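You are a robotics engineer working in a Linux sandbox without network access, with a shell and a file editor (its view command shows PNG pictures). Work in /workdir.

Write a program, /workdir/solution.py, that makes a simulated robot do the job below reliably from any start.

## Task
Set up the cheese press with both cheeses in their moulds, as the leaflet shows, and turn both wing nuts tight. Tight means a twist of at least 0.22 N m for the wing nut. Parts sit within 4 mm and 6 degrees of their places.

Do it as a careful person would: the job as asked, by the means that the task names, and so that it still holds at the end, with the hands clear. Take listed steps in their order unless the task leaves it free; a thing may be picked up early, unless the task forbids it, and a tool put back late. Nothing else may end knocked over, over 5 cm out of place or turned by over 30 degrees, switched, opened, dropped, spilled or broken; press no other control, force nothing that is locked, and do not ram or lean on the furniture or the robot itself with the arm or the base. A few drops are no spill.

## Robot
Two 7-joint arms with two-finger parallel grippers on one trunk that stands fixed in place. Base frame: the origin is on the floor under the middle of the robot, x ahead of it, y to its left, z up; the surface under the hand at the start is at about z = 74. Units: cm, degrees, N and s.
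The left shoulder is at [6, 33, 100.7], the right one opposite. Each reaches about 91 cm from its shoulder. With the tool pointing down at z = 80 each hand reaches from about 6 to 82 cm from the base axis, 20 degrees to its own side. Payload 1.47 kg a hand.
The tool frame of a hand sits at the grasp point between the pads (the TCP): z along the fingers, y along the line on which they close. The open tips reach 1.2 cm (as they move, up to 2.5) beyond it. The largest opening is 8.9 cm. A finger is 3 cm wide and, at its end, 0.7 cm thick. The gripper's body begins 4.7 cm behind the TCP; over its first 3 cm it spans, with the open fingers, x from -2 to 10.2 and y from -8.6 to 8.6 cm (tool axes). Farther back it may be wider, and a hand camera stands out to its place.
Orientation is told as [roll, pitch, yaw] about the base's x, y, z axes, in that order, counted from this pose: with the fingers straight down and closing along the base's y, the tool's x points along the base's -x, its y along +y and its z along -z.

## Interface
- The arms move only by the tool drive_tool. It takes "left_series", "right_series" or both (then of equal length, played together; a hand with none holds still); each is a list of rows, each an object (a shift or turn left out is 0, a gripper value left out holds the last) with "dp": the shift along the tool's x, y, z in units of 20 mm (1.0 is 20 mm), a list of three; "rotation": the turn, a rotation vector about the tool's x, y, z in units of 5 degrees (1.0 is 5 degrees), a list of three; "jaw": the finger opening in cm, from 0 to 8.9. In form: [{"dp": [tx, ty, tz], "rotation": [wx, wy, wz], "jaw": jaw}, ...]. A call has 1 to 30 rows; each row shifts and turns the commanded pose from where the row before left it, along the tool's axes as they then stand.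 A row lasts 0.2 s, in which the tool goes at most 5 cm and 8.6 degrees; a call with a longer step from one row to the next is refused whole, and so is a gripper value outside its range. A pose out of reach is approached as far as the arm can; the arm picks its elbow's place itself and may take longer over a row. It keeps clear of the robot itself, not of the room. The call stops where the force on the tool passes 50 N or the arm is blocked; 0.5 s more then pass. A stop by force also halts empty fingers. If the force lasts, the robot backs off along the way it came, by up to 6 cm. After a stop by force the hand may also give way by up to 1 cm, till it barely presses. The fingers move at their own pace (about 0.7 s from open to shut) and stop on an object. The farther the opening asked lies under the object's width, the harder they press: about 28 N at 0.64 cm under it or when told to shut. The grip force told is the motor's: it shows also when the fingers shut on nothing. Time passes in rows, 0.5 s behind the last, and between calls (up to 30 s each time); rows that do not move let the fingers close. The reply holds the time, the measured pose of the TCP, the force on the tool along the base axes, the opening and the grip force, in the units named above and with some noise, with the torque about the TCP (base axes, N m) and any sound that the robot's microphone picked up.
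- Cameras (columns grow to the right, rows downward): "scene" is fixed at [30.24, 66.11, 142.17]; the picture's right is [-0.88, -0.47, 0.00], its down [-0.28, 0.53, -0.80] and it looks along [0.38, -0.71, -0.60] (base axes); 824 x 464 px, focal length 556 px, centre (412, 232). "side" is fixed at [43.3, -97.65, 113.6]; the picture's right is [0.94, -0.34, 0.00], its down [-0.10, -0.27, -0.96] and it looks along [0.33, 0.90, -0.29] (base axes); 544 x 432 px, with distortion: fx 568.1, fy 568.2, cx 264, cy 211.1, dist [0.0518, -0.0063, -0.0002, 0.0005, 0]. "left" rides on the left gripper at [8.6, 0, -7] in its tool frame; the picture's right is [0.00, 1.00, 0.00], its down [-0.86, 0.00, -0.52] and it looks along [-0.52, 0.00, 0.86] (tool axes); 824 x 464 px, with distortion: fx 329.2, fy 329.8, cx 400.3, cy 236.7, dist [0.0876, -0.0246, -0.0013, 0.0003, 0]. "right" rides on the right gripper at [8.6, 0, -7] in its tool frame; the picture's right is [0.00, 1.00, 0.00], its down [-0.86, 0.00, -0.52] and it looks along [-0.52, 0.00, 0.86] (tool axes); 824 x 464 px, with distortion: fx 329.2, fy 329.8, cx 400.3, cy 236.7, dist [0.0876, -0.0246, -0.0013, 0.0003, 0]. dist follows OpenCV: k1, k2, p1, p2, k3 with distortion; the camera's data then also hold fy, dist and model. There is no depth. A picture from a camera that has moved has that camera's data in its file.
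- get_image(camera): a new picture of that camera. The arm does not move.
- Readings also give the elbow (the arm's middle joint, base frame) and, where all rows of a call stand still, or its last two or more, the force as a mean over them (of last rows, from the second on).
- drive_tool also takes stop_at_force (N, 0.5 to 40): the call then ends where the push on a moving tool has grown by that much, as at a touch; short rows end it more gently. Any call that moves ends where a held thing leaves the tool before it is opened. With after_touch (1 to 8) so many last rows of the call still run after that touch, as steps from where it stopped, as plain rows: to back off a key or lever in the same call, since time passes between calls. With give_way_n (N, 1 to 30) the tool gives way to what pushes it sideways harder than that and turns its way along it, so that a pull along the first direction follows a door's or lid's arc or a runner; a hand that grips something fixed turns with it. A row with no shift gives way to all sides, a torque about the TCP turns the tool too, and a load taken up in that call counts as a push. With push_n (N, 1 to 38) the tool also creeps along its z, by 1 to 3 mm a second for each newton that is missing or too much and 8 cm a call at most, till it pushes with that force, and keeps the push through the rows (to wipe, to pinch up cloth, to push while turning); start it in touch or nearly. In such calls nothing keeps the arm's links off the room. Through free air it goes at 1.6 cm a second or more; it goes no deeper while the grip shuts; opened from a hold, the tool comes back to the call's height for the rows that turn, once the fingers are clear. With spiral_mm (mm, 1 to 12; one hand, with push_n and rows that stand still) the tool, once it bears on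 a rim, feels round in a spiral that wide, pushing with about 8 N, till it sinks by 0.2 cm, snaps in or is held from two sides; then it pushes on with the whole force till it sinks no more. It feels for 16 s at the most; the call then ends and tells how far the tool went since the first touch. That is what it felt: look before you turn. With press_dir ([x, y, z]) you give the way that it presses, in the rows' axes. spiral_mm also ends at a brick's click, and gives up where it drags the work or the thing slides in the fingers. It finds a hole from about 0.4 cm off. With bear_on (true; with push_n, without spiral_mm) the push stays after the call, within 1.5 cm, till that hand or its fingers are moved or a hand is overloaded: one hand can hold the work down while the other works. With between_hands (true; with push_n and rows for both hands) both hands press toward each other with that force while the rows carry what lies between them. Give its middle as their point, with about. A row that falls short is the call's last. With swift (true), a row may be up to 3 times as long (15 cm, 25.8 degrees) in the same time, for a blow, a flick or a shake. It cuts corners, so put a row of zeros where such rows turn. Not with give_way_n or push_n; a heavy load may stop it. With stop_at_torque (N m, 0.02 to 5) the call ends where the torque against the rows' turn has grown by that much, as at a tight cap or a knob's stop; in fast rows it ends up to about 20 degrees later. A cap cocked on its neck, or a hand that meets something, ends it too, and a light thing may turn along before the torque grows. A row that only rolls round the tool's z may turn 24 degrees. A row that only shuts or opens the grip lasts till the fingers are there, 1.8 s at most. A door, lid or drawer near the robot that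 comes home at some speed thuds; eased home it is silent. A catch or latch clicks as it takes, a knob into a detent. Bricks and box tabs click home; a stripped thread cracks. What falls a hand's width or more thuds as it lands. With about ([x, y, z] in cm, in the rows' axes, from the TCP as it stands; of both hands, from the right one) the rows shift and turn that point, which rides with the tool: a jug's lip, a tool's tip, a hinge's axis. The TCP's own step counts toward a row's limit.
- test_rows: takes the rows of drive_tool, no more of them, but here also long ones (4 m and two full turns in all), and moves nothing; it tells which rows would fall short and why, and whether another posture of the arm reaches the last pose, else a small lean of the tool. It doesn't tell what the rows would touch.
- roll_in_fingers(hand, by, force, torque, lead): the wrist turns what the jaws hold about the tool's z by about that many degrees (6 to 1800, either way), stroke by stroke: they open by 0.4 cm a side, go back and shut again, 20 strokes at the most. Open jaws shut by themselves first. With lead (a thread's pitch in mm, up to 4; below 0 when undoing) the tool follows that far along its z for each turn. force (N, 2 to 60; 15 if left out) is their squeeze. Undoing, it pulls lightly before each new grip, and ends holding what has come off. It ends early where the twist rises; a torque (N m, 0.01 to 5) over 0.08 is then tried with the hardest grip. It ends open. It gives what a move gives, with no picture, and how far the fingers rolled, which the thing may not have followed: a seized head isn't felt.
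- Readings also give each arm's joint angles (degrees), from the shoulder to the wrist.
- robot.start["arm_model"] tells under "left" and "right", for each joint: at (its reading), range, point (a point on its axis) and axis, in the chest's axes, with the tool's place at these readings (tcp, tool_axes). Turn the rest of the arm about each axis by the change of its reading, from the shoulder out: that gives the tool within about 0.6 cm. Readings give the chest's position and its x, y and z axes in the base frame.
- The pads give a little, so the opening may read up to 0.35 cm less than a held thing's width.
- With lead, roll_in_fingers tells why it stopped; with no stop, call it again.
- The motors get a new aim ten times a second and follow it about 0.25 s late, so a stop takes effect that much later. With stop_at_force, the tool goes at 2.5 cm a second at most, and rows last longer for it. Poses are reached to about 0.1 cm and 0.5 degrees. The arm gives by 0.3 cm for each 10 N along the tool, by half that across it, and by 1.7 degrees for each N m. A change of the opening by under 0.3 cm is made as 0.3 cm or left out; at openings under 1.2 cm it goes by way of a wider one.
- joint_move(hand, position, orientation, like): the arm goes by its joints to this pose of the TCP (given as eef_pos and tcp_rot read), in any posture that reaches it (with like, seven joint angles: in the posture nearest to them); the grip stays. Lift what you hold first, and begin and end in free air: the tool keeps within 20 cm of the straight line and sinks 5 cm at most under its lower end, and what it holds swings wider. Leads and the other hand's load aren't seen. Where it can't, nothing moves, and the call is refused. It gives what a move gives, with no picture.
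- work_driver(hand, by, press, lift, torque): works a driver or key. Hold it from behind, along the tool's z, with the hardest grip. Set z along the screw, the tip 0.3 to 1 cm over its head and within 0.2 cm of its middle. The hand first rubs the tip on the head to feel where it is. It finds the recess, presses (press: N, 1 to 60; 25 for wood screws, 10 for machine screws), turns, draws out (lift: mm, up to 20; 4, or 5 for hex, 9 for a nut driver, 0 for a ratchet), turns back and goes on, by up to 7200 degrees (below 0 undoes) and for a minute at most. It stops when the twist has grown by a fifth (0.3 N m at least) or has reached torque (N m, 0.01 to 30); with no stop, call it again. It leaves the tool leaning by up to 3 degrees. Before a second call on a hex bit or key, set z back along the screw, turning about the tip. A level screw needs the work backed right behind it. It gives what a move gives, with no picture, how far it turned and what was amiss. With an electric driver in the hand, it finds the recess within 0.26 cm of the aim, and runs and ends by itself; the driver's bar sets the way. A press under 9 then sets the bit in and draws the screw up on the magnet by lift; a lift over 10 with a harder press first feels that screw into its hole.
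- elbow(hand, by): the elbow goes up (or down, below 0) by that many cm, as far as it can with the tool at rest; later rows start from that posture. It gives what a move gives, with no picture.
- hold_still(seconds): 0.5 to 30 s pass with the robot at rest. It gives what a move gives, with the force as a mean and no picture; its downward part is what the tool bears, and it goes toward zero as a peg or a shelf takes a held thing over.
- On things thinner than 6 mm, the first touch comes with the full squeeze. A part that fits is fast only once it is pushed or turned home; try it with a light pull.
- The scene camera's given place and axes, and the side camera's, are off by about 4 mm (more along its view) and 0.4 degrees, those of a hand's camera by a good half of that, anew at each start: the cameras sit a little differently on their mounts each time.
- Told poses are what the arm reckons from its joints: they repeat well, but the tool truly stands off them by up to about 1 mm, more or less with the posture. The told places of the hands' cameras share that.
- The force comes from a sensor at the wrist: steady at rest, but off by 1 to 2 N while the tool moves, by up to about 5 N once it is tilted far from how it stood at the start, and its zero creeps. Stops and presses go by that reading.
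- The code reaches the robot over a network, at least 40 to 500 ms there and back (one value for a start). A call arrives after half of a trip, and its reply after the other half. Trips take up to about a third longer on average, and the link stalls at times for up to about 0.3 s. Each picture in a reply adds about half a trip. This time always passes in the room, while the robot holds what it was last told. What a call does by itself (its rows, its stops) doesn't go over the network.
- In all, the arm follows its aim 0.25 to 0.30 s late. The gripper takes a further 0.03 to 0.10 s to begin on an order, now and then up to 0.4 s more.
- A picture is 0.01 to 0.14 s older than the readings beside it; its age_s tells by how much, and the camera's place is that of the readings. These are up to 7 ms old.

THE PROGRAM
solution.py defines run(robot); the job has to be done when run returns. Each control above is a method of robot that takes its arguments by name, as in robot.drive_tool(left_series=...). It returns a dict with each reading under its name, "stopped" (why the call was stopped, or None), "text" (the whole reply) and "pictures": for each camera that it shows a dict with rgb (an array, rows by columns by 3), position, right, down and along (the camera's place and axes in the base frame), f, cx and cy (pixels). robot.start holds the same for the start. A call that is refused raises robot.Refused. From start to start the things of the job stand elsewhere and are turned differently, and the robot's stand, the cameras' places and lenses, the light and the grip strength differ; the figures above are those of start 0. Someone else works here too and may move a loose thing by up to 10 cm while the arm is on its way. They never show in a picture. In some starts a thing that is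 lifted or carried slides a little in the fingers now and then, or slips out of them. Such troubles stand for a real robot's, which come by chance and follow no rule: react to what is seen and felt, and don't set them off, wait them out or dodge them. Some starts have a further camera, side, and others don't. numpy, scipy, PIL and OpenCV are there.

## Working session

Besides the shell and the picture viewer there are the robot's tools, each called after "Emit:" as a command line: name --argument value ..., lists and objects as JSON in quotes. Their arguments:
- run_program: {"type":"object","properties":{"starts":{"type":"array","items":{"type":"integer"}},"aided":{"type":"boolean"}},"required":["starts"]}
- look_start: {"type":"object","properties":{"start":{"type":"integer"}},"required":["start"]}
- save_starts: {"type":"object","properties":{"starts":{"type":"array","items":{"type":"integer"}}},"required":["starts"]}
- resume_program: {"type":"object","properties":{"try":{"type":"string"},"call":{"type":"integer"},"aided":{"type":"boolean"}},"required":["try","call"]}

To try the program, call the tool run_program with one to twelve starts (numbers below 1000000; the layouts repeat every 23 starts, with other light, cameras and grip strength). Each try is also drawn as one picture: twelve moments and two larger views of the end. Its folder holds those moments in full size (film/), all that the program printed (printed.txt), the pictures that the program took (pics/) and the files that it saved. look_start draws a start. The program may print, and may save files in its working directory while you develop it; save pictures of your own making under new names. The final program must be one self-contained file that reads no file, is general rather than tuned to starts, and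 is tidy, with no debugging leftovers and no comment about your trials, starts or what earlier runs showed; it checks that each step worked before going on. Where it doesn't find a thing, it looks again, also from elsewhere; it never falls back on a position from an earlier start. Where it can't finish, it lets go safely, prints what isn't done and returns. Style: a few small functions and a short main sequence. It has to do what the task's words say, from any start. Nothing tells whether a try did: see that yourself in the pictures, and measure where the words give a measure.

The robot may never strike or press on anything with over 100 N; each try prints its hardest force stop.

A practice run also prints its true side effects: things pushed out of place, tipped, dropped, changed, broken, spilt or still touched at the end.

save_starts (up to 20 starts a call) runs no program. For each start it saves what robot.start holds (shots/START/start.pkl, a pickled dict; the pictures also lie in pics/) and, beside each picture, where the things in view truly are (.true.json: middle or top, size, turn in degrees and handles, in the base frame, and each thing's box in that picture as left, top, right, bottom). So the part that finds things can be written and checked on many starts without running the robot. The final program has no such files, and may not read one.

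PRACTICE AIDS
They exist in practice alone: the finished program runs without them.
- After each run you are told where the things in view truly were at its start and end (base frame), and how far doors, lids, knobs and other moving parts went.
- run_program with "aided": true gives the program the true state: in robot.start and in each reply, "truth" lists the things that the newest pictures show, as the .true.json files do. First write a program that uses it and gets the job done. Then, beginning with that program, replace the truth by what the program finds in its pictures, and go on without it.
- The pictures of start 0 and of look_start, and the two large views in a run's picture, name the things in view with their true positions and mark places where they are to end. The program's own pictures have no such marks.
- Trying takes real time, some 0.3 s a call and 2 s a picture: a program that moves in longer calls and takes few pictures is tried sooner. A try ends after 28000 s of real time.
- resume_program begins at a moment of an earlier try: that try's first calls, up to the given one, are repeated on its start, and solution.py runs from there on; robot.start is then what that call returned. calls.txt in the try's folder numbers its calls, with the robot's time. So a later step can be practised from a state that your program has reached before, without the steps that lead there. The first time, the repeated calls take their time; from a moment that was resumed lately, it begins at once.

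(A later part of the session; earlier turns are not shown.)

```bash
cd /workdir && ls && ls src dev tmp | head -100 && cat src/10_geometry.py src/20_shapes.py
```

```text
dev
pics
runs
shots
solution.py
src
start0
tmp
dev:
base0.py
base1.py
collect.py
data.py
off.py

src:
10_geometry.py
20_shapes.py
30_vision.py
40_arm.py
50_bench.py

tmp:
a.png
b.png
ba.py
cal0.pkl
cal_1.pkl
cal_10.pkl
cal_12.pkl
cal_14.pkl
cal_15.pkl
cal_17.pkl
cal_19.pkl
cal_20.pkl
cal_21.pkl
cal_3.pkl
cal_4.pkl
cal_5.pkl
cal_6.pkl
cam.py
col.py
fitdim.py
lay.txt
leaf.py
m.py
mont.py
o1.txt
o2.txt
scene0.png
scene1.png
scene2.png
scene3.png
t1.py
t2.py
t3.py
t4.py
t5.py
t6.py
t7.py
t8.py
t9.py
"""Sets up the cheese press as the leaflet shows and turns both wing nuts tight.

Units are cm, degrees, N and N m. A pose is a 4 x 4 matrix. A part's origin is the middle of its
underside, its z axis points up through it and its x axis runs along its length.
"""
from dataclasses import dataclass
from functools import cache

import cv2
import numpy as np
from numpy.linalg import inv, norm
from scipy.spatial.transform import Rotation

X, Y, Z = np.eye(3)
TABLE = 74.0            # height of the table top
FINGERS_DOWN = np.diag([-1.0, 1.0, -1.0])       # the tool's axes at roll = pitch = yaw = 0


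class Trouble(Exception):
    """A step did not work."""


# ---------------------------------------------------------------- geometry

def unit(v):
    return v / norm(v, axis=-1, keepdims=True)


def shift(*v):
    pose = np.eye(4)
    pose[:3, 3] = np.hstack(v)
    return pose


def turn(axis, degrees=1.0):
    pose = np.eye(4)
    pose[:3, :3] = cv2.Rodrigues(np.radians(degrees) * np.asarray(axis, float))[0]
    return pose


def apply(pose, points):
    return points @ pose[:3, :3].T + pose[:3, 3]


def put(pose, point):
    """The same orientation at another point."""
    return shift(point - pose[:3, 3]) @ pose


def nudge(pose, step):
    """Shift by step[:3] and turn in place by step[3:], both along the base axes."""
    return put(turn(step[3:]) @ pose, pose[:3, 3] + step[:3])


def between(a, b):
    """The step that nudges pose a into pose b."""
    return np.r_[b[:3, 3] - a[:3, 3], Rotation.from_matrix(b[:3, :3] @ a[:3, :3].T).as_rotvec(degrees=True)]


def heading(v):
    return np.degrees(np.arctan2(v[1], v[0]))


def angle(u, v):
    return np.degrees(np.arctan2(norm(np.cross(u, v)), u @ v))


def pointing(azimuth, lean=0.0):
    """Fingers down and leaning toward the azimuth; the camera is on that side."""
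    return turn(Z, azimuth) @ turn(Y, -lean) @ turn(X, 180)


# ---------------------------------------------------------------- shapes

def circle(radius, z, x=0.0, corners=32):
    a = np.arange(corners) * 2 * np.pi / corners
    return np.c_[x + radius * np.cos(a), radius * np.sin(a), np.full(corners, z)]


def oblong(half_x, half_y, z, x=0.0, y=0.0):
    return np.array([[x + i * half_x, y + j * half_y, z] for i, j in ((1, 1), (-1, 1), (-1, -1), (1, -1))])


class Solid:
    """A convex solid through a stack of outlines. An edge is its two ends and its two faces' normals."""

    def __init__(self, *outlines):
        v = np.array(outlines, float)
        after = np.roll(v, -1, 1)
        self.middle = v.mean((0, 1))
        self.radius = norm(v - self.middle, axis=2).max()
        side = unit(np.cross(after[:-1] - v[:-1], v[1:] - v[:-1]))
        side *= np.sign(((v[:-1] - self.middle) * side).sum(-1, keepdims=True))
        up = unit(np.cross(v[0, 1] - v[0, 0], v[0, 2] - v[0, 1]))
        cap = np.broadcast_to(up * np.sign(up @ (v[-1, 0] - v[0, 0])), v[:1].shape)
        faces = np.concatenate([-cap, side, cap])
        self.edges = np.concatenate([np.stack([v, after, faces[:-1], faces[1:]], 2),
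                                     np.stack([v[:-1], v[1:], np.roll(side, 1, 1), side], 2)]).reshape(-1, 4, 3)
        self.normals = np.vstack([side.reshape(-1, 3), -cap[0, 0], cap[0, 0]])
        self.offsets = (self.normals * np.vstack([v[:-1].reshape(-1, 3), v[0, 0], v[-1, 0]])).sum(1)

    def distance(self, points):
        """How far the nearest point lies outside, at least."""
        points = points[norm(points - self.middle, axis=1) < self.radius + 3]
        return (points @ self.normals.T - self.offsets).max(1).min(initial=3.0)

    def hides(self, eye, points, grow):
        slope = (points - eye) @ self.normals.T
        cut = (self.offsets + grow - self.normals @ eye) / np.where(slope == 0, 1e-9, slope)
        return np.where(slope < 0, cut, 0).max(1) < np.where(slope >= 0, cut, 1).min(1)


def lathe(*profile, x=0.0, corners=32):
    return Solid(*[circle(radius, z, x, corners) for radius, z in profile])


def block(half_x, half_y, low, high, x=0.0, y=0.0):
    return Solid(oblong(half_x, half_y, low, x, y), oblong(half_x, half_y, high, x, y))


def drawn(points, facing=Z, closed=True):
    """Edges that lie in a face."""
    a = np.array(points, float)
    normal = np.broadcast_to(facing, a.shape)
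    return np.stack([a, np.roll(a, -1, 0), normal, normal], 1)[:None if closed else -1]


class Shape:
    """Solids, rims in their faces and dark lines on them, sampled along all edges."""

    def __init__(self, solids, rims=(), lines=(), spacing=0.3):
        self.solids = solids
        edges = np.concatenate([s.edges for s in solids] + list(rims) + list(lines))
        counts = np.maximum(1, np.round(norm(edges[:, 1] - edges[:, 0], axis=1) / spacing)).astype(int)
        index = np.repeat(np.arange(len(edges)), counts)
        start, end, self.face_a, self.face_b = edges[index].transpose(1, 0, 2)
        self.points = start + (end - start) * np.concatenate([(np.arange(n) + 0.5) / n for n in counts])[:, None]
        self.tangents = unit(end - start)
        self.dark = index >= len(edges) - sum(map(len, lines))
        bend = (self.face_a * self.face_b).sum(1)
        self.sharp = (bend < 0.5) | (bend > 0.999999)

    def hides(self, eye, points, grow):
        return np.any([s.hides(eye, points, grow) for s in self.solids], 0)

    def seen_from(self, eye):
        """Indices of the samples that show as edges."""
        a, b = (((eye - self.points) * face).sum(1) > 0 for face in (self.face_a, self.face_b))
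        index = np.flatnonzero((a != b) | (a & b & self.sharp))
        return index[~self.hides(eye, self.points[index], -0.02)]


BOTH = (-1, 1)
BED_TOP, BOARD_TOP, ROD_TOP, ROD_X, RING_X = 2.7, 0.95, 15.1, 11.6, 4.8
WING = np.array([[0.8, 0.25], [1.45, 0.4], [2.2, 1.25], [2.3, 2.05], [2.0, 2.4], [1.35, 2.3], [0.8, 1.3]])
SHAPES = {
    "slate": Shape([block(42, 17, 0, 0.9)], spacing=1.0),
    "leaflet": Shape([Solid(oblong(20, 0.1, 0.3), oblong(20, 0.1, 26.3, y=-15))], spacing=1.0),
    "bed": Shape([block(13.7, 6, 0, BED_TOP)]
                 + [block(0.285, 2, BED_TOP, 3.2, i * 9.18) for i in BOTH]
                 + [block(1, 0.285, BED_TOP, 3.2, i * 6.5, j * 4.17) for i in BOTH for j in BOTH]
                 + [lathe((0.4, BED_TOP), (0.4, 14.95), (0.28, ROD_TOP), x=i * ROD_X, corners=16) for i in BOTH]),
    "drain board": Shape([block(8.8, 3.8, 0, BOARD_TOP), block(0.6, 2.4, BOARD_TOP, 3.8)],
                         [drawn(circle(r, 1.6, i * RING_X)) for i in BOTH for r in (3.5, 3.12)],
                         [drawn([[i * RING_X + k * half, j * y, BOARD_TOP] for k in BOTH], closed=False)
                          for i in BOTH for j in BOTH for y, half in ((0.6, 2.4), (1.8, 1.9))]),
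    "cheese": Shape([lathe((2.15, 0), (2.45, 0.3), (2.45, 3.3), (2.15, 3.6))]),
    "mould": Shape([lathe((2.9, 0), (2.9, 5.6))], [drawn(circle(2.55, 5.6)), drawn(circle(2.55, 0), -Z)]),
    "follower": Shape([lathe((2.3, 0), (2.5, 0.2), (2.5, 1.2)), lathe((1.2, 1.2), (1.2, 4.8))]),
    "bar": Shape([block(13.6, 1.6, 0, 1.6)], [drawn(circle(0.46, 1.6, i * ROD_X, 16)) for i in BOTH]),
    "wing nut": Shape([lathe((0.9, 0), (0.9, 1.3), corners=24)]
                      + [Solid(*[np.insert(WING * [i, 1], 1, j * 0.25, 1) for j in BOTH]) for i in BOTH],
                      [drawn(circle(0.42, 0, corners=12), -Z), drawn(circle(0.42, 1.3, corners=12))], spacing=0.15),
}


def tip_reach(opening):
    """How far the fingertips stand beyond the TCP."""
    return np.sqrt(5.5 ** 2 - (opening / 2 - 0.9) ** 2) - 3.0


def hand_boxes(opening):
    """The gripper in its tool frame, as (low corner, high corner)."""
    y, tip = opening / 2, tip_reach(opening)
    side = [((-1.5, y, tip - 1), (1.5, y + 0.65, tip)), ((-1.5, y, tip - 4.2), (1.5, y + 1.3, tip - 1)),
            ((-1.4, y, tip - 6.2), (1.4, y + 2.6, tip - 4.2)), ((-0.7, y, -8.5), (0.7, 5.4 + 0.74 * y, tip - 5.8))]
    return side + [((a[0], -b[1], a[2]), (b[0], -a[1], b[2])) for a, b in side] + [
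        ((-2.6, -5.1, -8), (2.6, 5.1, -4.7)), ((-3.7, -5.1, -15.5), (3.7, 5.1, -8)),
        ((-5.7, -1.6, -12.2), (-3.5, 1.6, -8.2)), ((7.3, -1.3, -10.2), (10.6, 1.3, -6.5)),
        ((3.3, -1.3, -13), (9, 1.3, -10)), ((-4.3, -4.3, -25), (4.3, 4.3, -15.5))]


@cache
def hand_points(opening):
    """Points over the gripper's surface."""
    points = []
    for low, high in hand_boxes(opening):
        grid = np.stack(np.meshgrid(*[np.linspace(a, b, int((b - a) / 0.7) + 2) for a, b in zip(low, high)]), -1)
        points.append(grid[((grid == low) | (grid == high)).any(-1)])
    return np.vstack(points)
```

```bash
cd /workdir && cat src/30_vision.py src/40_arm.py
```

```text
# ---------------------------------------------------------------- seeing

# Colours, from the logs of red / green, green / blue and brightness, all relative to the slate.
COLOURS = {
    "slate": lambda r, y, v: (abs(r) < 0.08) & (abs(y) < 0.1) & (abs(v) < 0.5),
    "leaflet": lambda r, y, v: (r < 0.12) & (y < 0.2) & (v > 0.3),
    "cheese": lambda r, y, v: (y > 0.1) & (y > 2.2 * r) & (y < 0.42) & (v > 0.25),
    "mould": lambda r, y, v: (r < 0.09) & (y < 0.11) & (v > 0.25),
    "follower": lambda r, y, v: (r > 0.16) & (r > y - 0.03) & (v < 0.2),
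    **dict.fromkeys(["bar", "drain board"], lambda r, y, v: (r > 0.1) & (y > r) & (y < 0.46) & (v > -0.3)),
    **dict.fromkeys(["bed", "wing nut"], lambda r, y, v: (y > 0.62) & (y > 2.5 * r) & (v > -0.9)),
}
DIRECTIONS = 8


@dataclass(eq=False)
class Part:
    kind: str
    pose: np.ndarray
    support: float = 0.0        # the share of its edges that the last fit found

    @property
    def shape(self):
        return SHAPES[self.kind]

    @property
    def at(self):
        return self.pose[:3, 3]

    @property
    def tilt(self):
        return angle(self.pose[:3, 2], Z)


class View:
    """An undistorted picture of a hand's camera."""

    def __init__(self, arm):
        picture = arm.robot.get_image(camera=arm.side)["pictures"][arm.side]
        self.arm, self.tool = arm, arm.pose
        self.fingers = Shape([block(*(b - a)[:2] / 2, a[2], b[2], *(a + b)[:2] / 2)
                              for a, b in np.array(hand_boxes(arm.gap)[:8])])
        self.told = shift(picture["position"])
        self.told[:3, :3] = np.transpose([picture[name] for name in ("right", "down", "along")])
        self.lens = np.array([[picture["f"], 0, picture["cx"]], [0, picture.get("fy", picture["f"]), picture["cy"]],
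                              [0, 0, 1]])
        self.size = picture["rgb"].shape[1::-1]
        maps = cv2.initUndistortRectifyMap(self.lens, np.array(picture.get("dist", np.zeros(5))), None, self.lens,
                                           self.size, cv2.CV_32FC1)
        self.valid = cv2.remap(np.pad(np.ones(np.subtract(self.size[::-1], 12), np.uint8), 6), *maps, cv2.INTER_NEAREST)
        rgb = cv2.remap(picture["rgb"], *maps, cv2.INTER_CUBIC, borderMode=cv2.BORDER_REPLICATE)
        self.rgb = cv2.GaussianBlur(rgb.astype(np.float32), (0, 0), 0.7)
        self.lab = cv2.cvtColor(self.rgb / 255, cv2.COLOR_RGB2Lab)
        self.cache = {}

    @property
    def pose(self):
        return self.told @ self.arm.mount

    @property
    def eye(self):
        return self.pose[:3, 3]

    def project(self, points):
        scaled = apply(inv(self.pose), points) @ self.lens.T
        return scaled[:, :2] / np.maximum(scaled[:, 2:], 1e-3)

    def normals(self, points, tangents):
        return unit(self.project(points + 0.01 * tangents) - self.project(points) + 1e-9)[:, ::-1] * [1, -1]

    def grey(self):
        """The middle colour of the greyish pixels, most of which are slate."""
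        pixels = self.rgb[::4, ::4].reshape(-1, 3) + 1
        return np.median(pixels[(pixels.max(1) < 1.35 * pixels.min(1)) & (abs(pixels.mean(1) - 130) < 70)], 0)

    def coloured(self, kind):
        """For each pixel, how far off the nearest one of the kind's colour is."""
        r, g, b = np.log((self.rgb + 1) / self.arm.grey).transpose(2, 0, 1)
        mask = cv2.medianBlur(COLOURS[kind](r - g, g - b, g).astype(np.uint8), 3)
        return cv2.distanceTransform(1 - mask, cv2.DIST_L2, 3)

    def edges(self, kind):
        """The distance map of the kind's colour, and a stack of maps of the edges beside it, one for each direction."""
        if kind not in self.cache:
            far = self.coloured(kind)
            du, dv = (cv2.Sobel(self.lab, cv2.CV_32F, i, 1 - i, scale=1 / 8) for i in (1, 0))
            cos, sin = (du * du - dv * dv).sum(2), 2 * (du * dv).sum(2)
            gain = np.clip(np.hypot(cos, sin) ** 0.5 / 2.5 - 0.2, 0, 1) * np.clip(2 - far / 3, 0, 1) * self.valid
            double = np.arctan2(sin, cos)
            stack = [cv2.GaussianBlur(gain * np.maximum(np.cos(double - a), 0) ** 2, (0, 0), 1.5)
                     for a in np.arange(DIRECTIONS, dtype=np.float32) * 2 * np.pi / DIRECTIONS]
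            self.cache = {kind: (far, np.vstack(stack))}
        return self.cache[kind]

    def trace(self, part, others, width):
        """Looks for the part's edges within about width pixels. Gives points, normals, misses and weights."""
        index = part.shape.seen_from(apply(inv(part.pose), self.eye))
        points = apply(part.pose, part.shape.points[index])
        clear = sample(self.valid, self.project(points)[None], cv2.INTER_NEAREST)[0] > 0
        for pose, shape in [(self.tool, self.fingers)] + [(p.pose, p.shape) for p in others if p is not part]:
            clear &= ~shape.hides(apply(inv(pose), self.eye), apply(inv(pose), points), 0.1 * (shape is self.fingers) - 0.02)
        index, points = index[clear], points[clear]
        if len(index) < 8:
            return np.zeros((0, 3)), np.zeros((0, 2)), np.zeros(0), np.zeros(0)
        normals = self.normals(points, part.shape.tangents[index] @ part.pose[:3, :3].T)
        steps = np.arange(-3 * width - 2, 3 * width + 2.01, 0.5)
        line = self.project(points)[:, None] + normals[:, None] * steps[:, None]
        profile = np.mean([sample(self.lab, line + k * normals[:, None, ::-1] * [1, -1], cv2.INTER_CUBIC)
                           for k in (-1.5, 0, 1.5)], 0)
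        strength = np.where(part.shape.dark[index, None],
                            np.maximum(profile[:, :-8, 0] + profile[:, 8:, 0] - 2 * profile[:, 4:-4, 0], 0) / 2,
                            norm(profile[:, 5:-3] - profile[:, 3:-5], axis=2))
        before, here, after, steps = strength[:, :-2], strength[:, 1:-1], strength[:, 2:], steps[5:-5]
        merit = (here > before) * (here >= after) * np.minimum(here, 6) * np.exp(-0.5 * (steps / width) ** 2)
        best = np.arange(len(index)), merit.argmax(1)
        fine = 0.25 * (before - after)[best] / np.minimum((before - 2 * here + after)[best], -1e-6)
        return points, normals, steps[best[1]] + fine.clip(-1, 1), np.clip((here[best] - 0.7) / 3, 0, 1) * (merit[best] > 0)


def sample(image, pixels, method=cv2.INTER_LINEAR):
    return cv2.remap(image, pixels.astype(np.float32), None, method)


def match(kind, views, poses, offsets):
    """How well each pose, shifted by each offset, fits the edges: the mean of its two best views."""
    shape, scores = SHAPES[kind], np.zeros((len(views), len(poses), len(offsets)), np.float32)
    for view, score in zip(views, scores):
        far, stack = view.edges(kind)
        middles = apply(poses[0], shape.points.mean(0)) + offsets
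        ranges = norm(middles - view.eye, axis=1)
        reach = np.ptp(shape.points, axis=0).max() * 0.4 * view.lens[0, 0] / ranges
        near = np.flatnonzero(sample(1e4 - far, view.project(middles)[None], cv2.INTER_NEAREST)[0] > 1e4 - reach)
        if not len(near):
            continue
        camera = view.lens @ inv(view.pose)[:3]
        moved = (offsets[near] @ camera[:, :3].T).astype(np.float32).T[:, :, None]
        for pose, row in zip(poses, score):
            typical = shift(offsets[ranges.argmin()]) @ pose
            index = shape.seen_from(apply(inv(typical), view.eye))
            index = index[np.linspace(0, len(index) - 1, 70).astype(int)]
            normals = view.normals(apply(typical, shape.points[index]), shape.tangents[index] @ pose[:3, :3].T)
            layer = np.round(heading(normals.T) / 180 * DIRECTIONS) % DIRECTIONS * view.size[1]
            u, v, w = moved + apply(camera, apply(pose, shape.points[index])).astype(np.float32).T[:, None]
            v = np.clip(v / w, 0, view.size[1] - 1) + layer.astype(np.float32)
            row[near] = cv2.remap(stack, u / w, v, cv2.INTER_NEAREST).mean(1)
    return np.sort(scores, 0)[-2:].mean(0)


def fit(parts, views, others=(), widths=(3, 2, 1.2, 1, 1), arms=()):
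    """Moves the parts, and the camera mounts of the arms given, till their edges meet those in the views."""
    loose = list(parts) + list(arms)
    first = [part.pose for part in parts]
    trust = np.diag(np.tile([1, 1, 1, 0.15, 0.15, 0.15], len(parts)).tolist() + [2, 2, 2, 2, 2, 2] * len(arms)) ** 2
    for width in widths:
        slopes, misses, weights = [], [], []
        for i, part in enumerate(parts):
            traces = [(view, *view.trace(part, others, width)) for view in views]
            found = np.concatenate([weight * (abs(miss) < 1) for _, _, _, miss, weight in traces])
            part.support = found.sum() / (len(found) + 10)
            for view, points, normals, miss, weight in traces:
                pull = np.stack([((view.project(points + 1e-3 * a) - view.project(points)) * normals).sum(1)
                                 for a in (X, Y, Z)], 1) * 1e3
                slope = np.zeros((len(points), len(loose), 6))
                slope[:, i] = np.c_[pull, np.radians(np.cross(points - part.at, pull))]
                if view.arm in arms:
                    axes = view.pose[:3, :3]
                    slope[:, loose.index(view.arm)] = -np.c_[pull @ axes, np.radians(np.cross(points - view.eye, pull)) @ axes]
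                slopes.append(slope.reshape(-1, 6 * len(loose)))
                misses.append(miss)
                weights.append(weight ** 2)
        slope, miss, weight = map(np.concatenate, (slopes, misses, weights))
        back = np.concatenate([between(p.pose, pose) for p, pose in zip(parts, first)]
                              + [between(arm.mount, np.eye(4)) for arm in arms])
        step = np.zeros(len(back))
        for _ in range(5):
            weighted = slope.T * weight / (1 + ((slope @ step - miss) / (0.5 * width)) ** 2)
            step = np.linalg.solve(weighted @ slope + trust, weighted @ miss + trust @ back)
        for part, change in zip(parts, step.reshape(-1, 6)):
            part.pose = nudge(part.pose, change)
        for arm, change in zip(arms, step.reshape(-1, 6)[len(parts):]):
            arm.mount = arm.mount @ nudge(np.eye(4), change)


def grid(step, *reach):
    axes = [np.arange(-int(r / step), int(r / step) + 1) * step for r in reach]
    return np.stack(np.meshgrid(*axes), -1).reshape(-1, 3)


def best_fit(kind, views, poses, offsets, others, tries=4):
    """Fits the part from the best few matches and gives the fit that finds most of its edges."""
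    scores, found = match(kind, views, poses, offsets), []
    for _ in range(tries):
        i, j = np.unravel_index(scores.argmax(), scores.shape)
        scores[i, norm(offsets - offsets[j], axis=1) < 0.5] = 0
        found.append(Part(kind, shift(offsets[j]) @ poses[i]))
        fit(found[-1:], views, others)
    return max(found, key=lambda part: part.support)


# ---------------------------------------------------------------- arms

class Arm:
    """One arm: its readings, its kinematics and its moves."""
    reading = {}        # the robot's latest reply, shared by both arms

    def __init__(self, robot, side):
        model, chest = robot.start["arm_model"][side], np.array(robot.start["chest position"])
        self.robot, self.side, self.sign = robot, side, 1 if side == "left" else -1
        self.home, self.limits = np.array(model["at"]), np.array(model["range"]) + [4, -4]
        self.limits[3, 0] = 27          # short of a straight elbow
        self.pivots, self.axes = np.array(model["point"]) + chest, unit(np.array(model["axis"]))
        self.home_pose = shift(chest + model["tcp"])
        self.home_pose[:3, :3] = np.transpose(model["tool_axes"])
        self.mount = np.eye(4)          # how the camera sits off its told place
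        Arm.reading = robot.start

    def read(self, name):
        return np.array(Arm.reading[f"{self.side}_{name}"], float)

    @property
    def pose(self):
        pose = shift(self.read("eef_pos"))
        pose[:3, :3] = Rotation.from_euler("xyz", self.read("tcp_rot"), degrees=True).as_matrix() @ FINGERS_DOWN
        return pose

    @property
    def gap(self):
        return float(self.read("finger_gap"))

    def bearing(self, point):
        return heading(point - self.pivots[0])

    def forward(self, joints):
        """The tool's pose and the pivots and axes of the joints."""
        pose, pivots, axes = np.eye(4), [], []
        for pivot, axis, change in zip(self.pivots, self.axes, joints - self.home):
            pivots.append(apply(pose, pivot))
            axes.append(pose[:3, :3] @ axis)
            pose = pose @ shift(pivot) @ turn(axis, change) @ shift(-pivot)
        return pose @ self.home_pose, np.array(pivots), np.array(axes)

    def posture(self, goal, joints=None):
        """Joint angles with the elbow up that reach the goal, or None."""
        if joints is None:
            bearing = self.bearing(goal[:3, 3])
            twist = (heading(np.cross(Z, goal[:3, 1])) - bearing + 180) % 360 - 180
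            joints = np.array([-self.sign * bearing, 15, 0, 100, 0, 50, self.sign * twist])
        ease = np.array([1, 1, 0.3, 1, 1, 1, 1])
        for _ in range(40):
            joints = np.clip(joints, *self.limits.T)
            pose, pivots, axes = self.forward(joints)
            error = between(pose, goal) * [1, 1, 1, 0.35, 0.35, 0.35]
            if norm(error) < 0.02:
                return joints
            slope = np.vstack([np.cross(axes, pose[:3, 3] - pivots).T, 20 * axes.T]) * ease
            step = np.degrees(slope.T @ np.linalg.solve(slope @ slope.T + np.eye(6), error)) * ease
            joints = joints + step * min(1, 25 / abs(step).max())
        return None

    def hover(self, goal, height=None):
        """The goal raised to the safe height and drawn back till it is within reach, or None."""
        high = shift(0, 0, max((height or SAFE) - goal[2, 3], 0)) @ goal
        back = unit((self.pivots[0] - goal[:3, 3]) * [1, 1, 0])
        poses = (shift(back * cm) @ high for cm in (0, 2, 4, 6, 9, 12))
        return next((pose for pose in poses if self.posture(pose) is not None), None)

    def swing(self, goal):
        """Goes through free air by the joints."""
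        joints = self.posture(goal)
        if joints is None:
            raise Trouble("a pose is out of reach")
        angles = Rotation.from_matrix(goal[:3, :3] @ FINGERS_DOWN).as_euler("xyz", degrees=True)
        try:
            Arm.reading = self.robot.joint_move(hand=self.side, position=goal[:3, 3].tolist(),
                                                orientation=angles.tolist(), like=joints.tolist())
        except self.robot.Refused as refusal:
            raise Trouble(f"a move was refused: {refusal}")

    def play(self, rows, **options):
        """Plays rows; tells whether they were stopped."""
        for first in range(0, len(rows), 30):
            Arm.reading = self.robot.drive_tool(**{f"{self.side}_series": rows[first:first + 30]}, **options)
            if Arm.reading["stopped"]:
                return True
        return False

    def line(self, goal, step=2.5, **options):
        """Goes straight to the goal, step cm a row; tells whether it was stopped."""
        start = self.pose
        way = between(start, goal)
        count = int(max(norm(way[:3]) / step, norm(way[3:]) / 6)) + 1
        axes = [nudge(start, way * i / count)[:3, :3] for i in range(count)]
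        return self.play([{"dp": (way[:3] @ a / count / 2).tolist(), "rotation": (way[3:] @ a / count / 5).tolist()}
                          for a in axes] + [STILL], **options)

    def jaws(self, opening):
        self.play([{"jaw": float(np.clip(opening, 0, 8.9))}])


STILL = {"dp": [0.0, 0.0, 0.0]}
```

```bash
cd /workdir && cat src/50_bench.py dev/off.py dev/data.py tmp/t9.py dev/collect.py
```

```text
# ---------------------------------------------------------------- the bench

SAFE = 99.5             # a TCP this high carries any part over the rods
STOCK = {"slate": 1, "leaflet": 1, "bed": 1, "drain board": 1, "cheese": 2, "mould": 2, "follower": 2, "bar": 1,
         "wing nut": 2}
ROUND = ("cheese", "mould", "follower")
SEEN = {"slate": 0.4, "leaflet": 0.3, "bed": 0.3}       # the support that counts as seen; else 0.5


def seen(part):
    return part.support > SEEN.get(part.kind, 0.5)


def attitudes(kind, fallen):
    """The ways in which a kind can rest, at the origin and on the plane z = 0."""
    yaws = {"slate": range(78, 103), "leaflet": range(74, 107, 2), "bar": range(0, 180, 3), "wing nut": range(0, 180, 20)}
    turns = [turn(Z, yaw) for yaw in ([0] if kind in ROUND else yaws.get(kind, range(0, 180, 4)))]
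    if kind == "wing nut" or (fallen and kind in ROUND):
        sides = {"wing nut": [(90, 0), (90, 17), (90, -17), (125, 0)][:4 if fallen else 1], "follower": [(110, 0)]}
        turns += [turn(Z, yaw) @ turn(X, pitch) @ turn(Z, roll)
                  for yaw in range(0, 360, 15) for pitch, roll in sides.get(kind, [(90, 0)])]
    clouds = [apply(pose, SHAPES[kind].points) for pose in turns]
    return [shift(-cloud[:, :2].mean(0), -cloud[:, 2].min()) @ pose for pose, cloud in zip(turns, clouds)]


def aim(point, azimuth, lean, distance):
    """The tool pose whose camera has the point at that distance, just above the middle of its picture."""
    return put(pointing(azimuth, lean), point) @ shift(distance * np.array([0.44, 0, -0.9]) - [8.6, 0, -7])


class Bench:
    """Both arms, and where everything is believed to be."""

    def __init__(self, robot):
        self.arms = [Arm(robot, side) for side in ("left", "right")]
        self.parts = []

    def all(self, kind):
        return [part for part in self.parts if part.kind == kind]

    def one(self, kind):
        return self.all(kind)[0]

    # ---- moving about

    def rise(self, arm):
        """Straight up to the safe height."""
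        goal = arm.hover(arm.pose)
        if arm.pose[2, 3] < SAFE - 1 and goal is not None:
            arm.line(goal)

    def park(self, arm):
        home = put(pointing(0), np.array([36, 42 * arm.sign, 106]))
        if norm(between(arm.pose, home)[:3]) > 3:
            self.rise(arm)
            arm.swing(home)

    def travel(self, arm, goal):
        """To a pose, by way of the safe height, with the other arm out of the way."""
        self.park(self.arms[1 - self.arms.index(arm)])
        self.rise(arm)
        above = arm.hover(goal)
        if above is None:
            raise Trouble("a pose is out of reach")
        arm.swing(above)
        if goal[2, 3] < SAFE and arm.line(goal):
            raise Trouble(Arm.reading["stopped"])

    def crowding(self, tool, opening, without=(), load=None):
        """A cost for how near the hand, and its load, come to things; infinite where they would touch."""
        points = apply(tool, hand_points(round(opening, 1)) if load is None else
                       np.vstack([hand_points(round(opening, 1)), load]))
        room = [points[:, 2].min() - TABLE]
        for part in self.parts:
            if part not in without:
                local = apply(inv(part.pose), points)
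                room += [solid.distance(local) for solid in part.shape.solids]
                if part.kind == "slate":        # what stands beyond the ends of the table is not known
                    room.append(np.maximum(53 - abs(local[:, 0]), local[:, 2] - 18).min())
        return np.inf if min(room) < 0.15 else (np.maximum(1.5 - np.array(room), 0) ** 2).sum()

    # ---- finding things

    def view_over(self, arm, point, azimuth, lean=30, distance=40):
        self.travel(arm, arm.hover(aim(point, azimuth, lean, distance), 97))
        return View(arm)

    def overview(self, step_aside):
        """Pictures of the whole table from above."""
        return [self.view_over(arm, np.array([x + step_aside, (y - step_aside) * arm.sign, TABLE]), azimuth * arm.sign)
                for arm in self.arms for x, y, azimuth in ((51, 32, 0), (51, 8, 0), (64, 10, -45), (66, 30, 50))]

    def candidates(self, kind, views, middle, reach, fallen=False):
        """Fits at the places that look most like the kind and that no known part explains, the best first."""
        heights = [-0.9] if kind in ("slate", "leaflet") else [-0.9, 0, 2.7] if fallen else [0]
        offsets = np.vstack([grid(0.6, *reach, 0) + [0, 0, z] for z in heights])
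        for part in self.parts:
            if part.kind == kind or (part.kind, kind) == ("bed", "wing nut") and not fallen:
                local = apply(inv(part.pose), offsets + [*middle[:2], TABLE + 0.9])
                offsets = offsets[(abs(local[:, :2]) > abs(part.shape.points[:, :2]).max(0)).any(1)
                                  if part.kind == "bed" else norm(local[:, :2], axis=1) > 3]
        poses = [shift(*middle[:2], TABLE + 0.9) @ pose for pose in attitudes(kind, fallen)]
        scores, found = match(kind, views, poses, offsets), []
        for _ in range(3):
            i, j = np.unravel_index(scores.argmax(), scores.shape)
            part = Part(kind, shift(offsets[j]) @ poses[i])
            self.refit(part, sorted(views, key=lambda view: angle(part.at - view.eye, view.pose[:3, 2] - 0.2 * view.pose[:3, 1]))[:3], 0.9)
            found.append((scores[i, j] * part.support, part))
            scores[:, norm((offsets - offsets[j])[:, :2], axis=1) < 3] = 0
        return [part for _, part in sorted(found, key=lambda pair: -pair[0])]

    def refit(self, part, views, reach=0.45, axis=Z, swing=0):
        """Fits the part anew near its believed pose; tells whether it is seen there."""
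        middle = apply(part.pose, part.shape.points.mean(0))
        poses = [shift(middle) @ turn(axis, a) @ shift(-middle) @ part.pose for a in np.arange(-swing, swing + 1, 4)]
        others = [other for other in self.parts if other is not part]
        best = best_fit(part.kind, views, poses, grid(reach / 3.01, reach, reach, reach * 0.7), others)
        fit([part], views, others)
        if best.support > part.support + 0.02:
            part.pose, part.support = best.pose, best.support
        return seen(part)

    def take_stock(self, kinds, views):
        for kind in kinds:
            while len(self.all(kind)) < STOCK[kind]:
                found = self.candidates(kind, views, np.array([62, -3]), (28, 58))[0]
                if found.support < 0.25:
                    break
                self.parts.append(found)

    def calibrate(self, views):
        """Finds how each camera sits on its hand, from pictures of the bed and the drain board with the hand turned."""
        bed = self.one("bed")
        for arm in self.arms[::-1]:
            views = views + [self.view_over(arm, bed.at + BED_TOP * Z, arm.bearing(bed.at) + twist, lean, 28)
                             for twist, lean in ((-80, 15), (0, 45), (80, 15))]
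        fit(self.parts, views, self.parts, (5, 4, 3, 2, 1.5, 1, 1), self.arms)
        for part in self.parts:
            self.refit(part, views)
        fit(self.parts, views, self.parts, (2, 1.5, 1, 1), self.arms)

    def survey(self):
        calibrated = False
        for step_aside in (0, -6, 6):
            views = self.overview(step_aside)
            for arm in self.arms:
                arm.grey = np.median([view.grey() for view in views if view.arm is arm], 0)
            self.take_stock(["bed", "drain board"], views)
            if not calibrated and len(self.parts) == 2:
                self.calibrate(views)
                calibrated = True
            if calibrated:
                self.take_stock(STOCK, views)
            missing = [kind for kind in STOCK if len(self.all(kind)) < STOCK[kind]]
            if not missing:
                return
        raise Trouble("not found: " + ", ".join(missing))


import sys,time,pickle; sys.path[:0]=['/workdir/dev']
from data import *
import glob
for f in sorted(glob.glob('/workdir/src/[1-6]*.py')): exec(compile(open(f).read(),f,'exec'))
np.set_printoptions(suppress=True,linewidth=200,precision=2)
class FakeArm:
    def __init__(s,side): s.side=side; s.mount=np.eye(4); s.robot=s
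    def get_image(s,camera): return {'pictures':{camera:s.rec['pic']}}
    def view(s,rec):
        s.rec=rec; s.pose=rec['tool']; s.gap=rec['gap']; v=View(s); v.rec=rec; v.tag=rec['tag']; return v
def load(k):
    L=pickle.load(open(logs()[k],'rb')); arms={s:FakeArm(s) for s in('left','right')}
    V=[arms[l['side']].view(l) for l in L]
    for a in arms.values(): a.grey=np.median([v.grey() for v in V if v.arm is a and v.tag=='survey'],0)
    return arms,V
MID={'bed':7.55,'drain board':1.9,'mould':2.8,'cheese':1.8,'follower':2.4,'bar':.8,'wing nut':1.2,'slate':.45}
def err(part,truth):
    T=[t for t in truth if NAMES.get(t['name'])==part.kind]
    if not T: return None
    c=apply(part.pose,Z*MID[part.kind]); t=min(T,key=lambda t:norm(c-t['centre']))
    dy=(heading(part.pose[:3,0])-t['yaw']+90)%180-90 if part.kind not in('cheese','mould','follower') else 0
    return np.r_[c-t['centre'],dy,part.tilt-t['tilt']]
def draw(v,parts,scale=1):
    im=cv2.resize(v.rgb[:,:,::-1].clip(0,255).astype(np.uint8),None,fx=scale,fy=scale,interpolation=cv2.INTER_CUBIC)
    for p in parts:
        P,n,m,w=v.trace(p,parts,1)
        for (a,b),mm,ww in zip((v.project(P)+.5)*scale-.5,m,w): cv2.circle(im,(int(round(a)),int(round(b))),1 if scale>1.5 else 0,(0,255,0) if abs(mm)<1 and ww>.3 else (0,0,255),-1)
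    return im
import glob,pickle,sys
import numpy as np
NAMES={'press bed':'bed','drain board':'drain board','cheese mould':'mould','small round cheese':'cheese','follower':'follower','press bar':'bar','wing nut':'wing nut','cheese press parts board':'slate'}
def logs():
    out={}
    for f in sorted(glob.glob('/workdir/runs/009_*/log.pkl')+glob.glob('/workdir/runs/010_*/log.pkl')):
        out[int(f.split('start')[1].split('/')[0])]=f
    return dict(sorted(out.items()))
exec(open('dev/off.py').read())
for k in map(int,sys.argv[1:]):
    arms,V=load(k); S=[v for v in V if v.tag=='survey']; B=[v for v in V if v.tag=='bed']; tr=S[0].rec['truth']
    b=Bench.__new__(Bench); b.parts=[]; b.arms=list(arms.values()); t=time.time()
    cand=Bench.candidates; runner={}
    def c2(s,kind,*a,**k):
        r=cand(s,kind,*a,**k); runner[id(r[0])]=r[1].support; return r
    b.candidates=lambda *a,**k: c2(b,*a,**k)
    b.take_stock(['bed','drain board'],S); t1=time.time(); s0=[round(p.support,2) for p in b.parts]
    views=S+B; fit(b.parts, views, b.parts, (5, 4, 3, 2, 1.5, 1, 1), b.arms)
    for part in b.parts: b.refit(part, views)
    fit(b.parts, views, b.parts, (2, 1.5, 1, 1), b.arms); t2=time.time()
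    b.take_stock(STOCK,S)
    print(k,'%.0f %.0f %.0fs'%(t1-t,t2-t1,time.time()-t2),*s0,*['%s %.2f/%.2f %s'%(p.kind[:3],p.support,runner[id(p)],'(%.1f %.1f %.1f %.0f t%.0f)'%(*(p.at-b.one('slate').at),heading(p.pose[:3,0]),p.tilt) if err(p,tr) is None else '%.1f'%norm(err(p,tr)[:3])) for p in b.parts],flush=True)
import pickle, time
def camera_over(point, azimuth, lean, distance):
    tool = pointing(azimuth, lean)
    ray = tool[:3, :3] @ np.array([-np.sin(np.radians(26)), 0, np.cos(np.radians(26))])
    return put(tool, point - distance * ray - tool[:3, :3] @ [8.6, 0, -7])
def run(robot):
    arms = [Arm(robot, s) for s in ("left", "right")]; log = []
    t0=time.time()
    def snap(arm, tag):
        arm.play([STILL])
        p = robot.get_image(camera=arm.side)["pictures"][arm.side]
        log.append(dict(tag=tag, side=arm.side, pic=dict(p), tool=arm.pose, gap=arm.gap, truth=Arm.reading["truth"]))
    def go(arm, T):
        try: arm.swing(T)
        except Trouble as e: print(arm.side, T[:3, 3].round(), e); return False
        d = between(arm.pose, T)
        if norm(d[:3]) > .5 or Arm.reading["stopped"]: print("off", d.round(1), Arm.reading["stopped"])
        return True
    park = lambda a: put(pointing(0, 0), np.array([36, 42 * a.sign, 106.]))
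    things = lambda n: [t for t in Arm.reading["truth"] if t["name"] == n]
    for a in arms: go(a, park(a))
    for a in arms:
        s = a.sign
        for x, y, az in ((51, 32, 0), (51, 8, 0), (64, 10, -45), (66, 30, 50)):
            if go(a, camera_over(np.array([x, s * y, TABLE]), s * az, 30, 40)): snap(a, "survey")
        bed = np.array(things("press bed")[0]["centre"]); bed[2] = 77.6
        for daz, lean in ((-75, 15), (0, 45), (75, 15)):
            if go(a, camera_over(bed, a.bearing(bed) + daz, lean, 28)): snap(a, "bed")
        for n in things("wing nut"):
            c = np.array(n["centre"])
            if c[1] * s < 0: continue
            for daz, lean, D in ((0, 26, 21), (-70 * s, 45, 21)):
                if go(a, camera_over(c, a.bearing(c) + daz, lean, D)): snap(a, "nut")
            if go(a, put(pointing(90 * s, 0), c + [0, 0, 7])): snap(a, "nut")
            a.line(shift(0, 0, 18) @ a.pose)
        for name in ("small round cheese", "cheese mould", "follower", "press bar"):
            c = np.array(max(things(name), key=lambda t: (t["tilt"], t["centre"][0]))["centre"])
            if c[1] * s > 0 and go(a, camera_over(c, a.bearing(c), 28, 27)): snap(a, name)
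        go(a, park(a))
    pickle.dump(log, open("log.pkl", "wb")); print(len(log), Arm.reading["time"], time.time()-t0)
```

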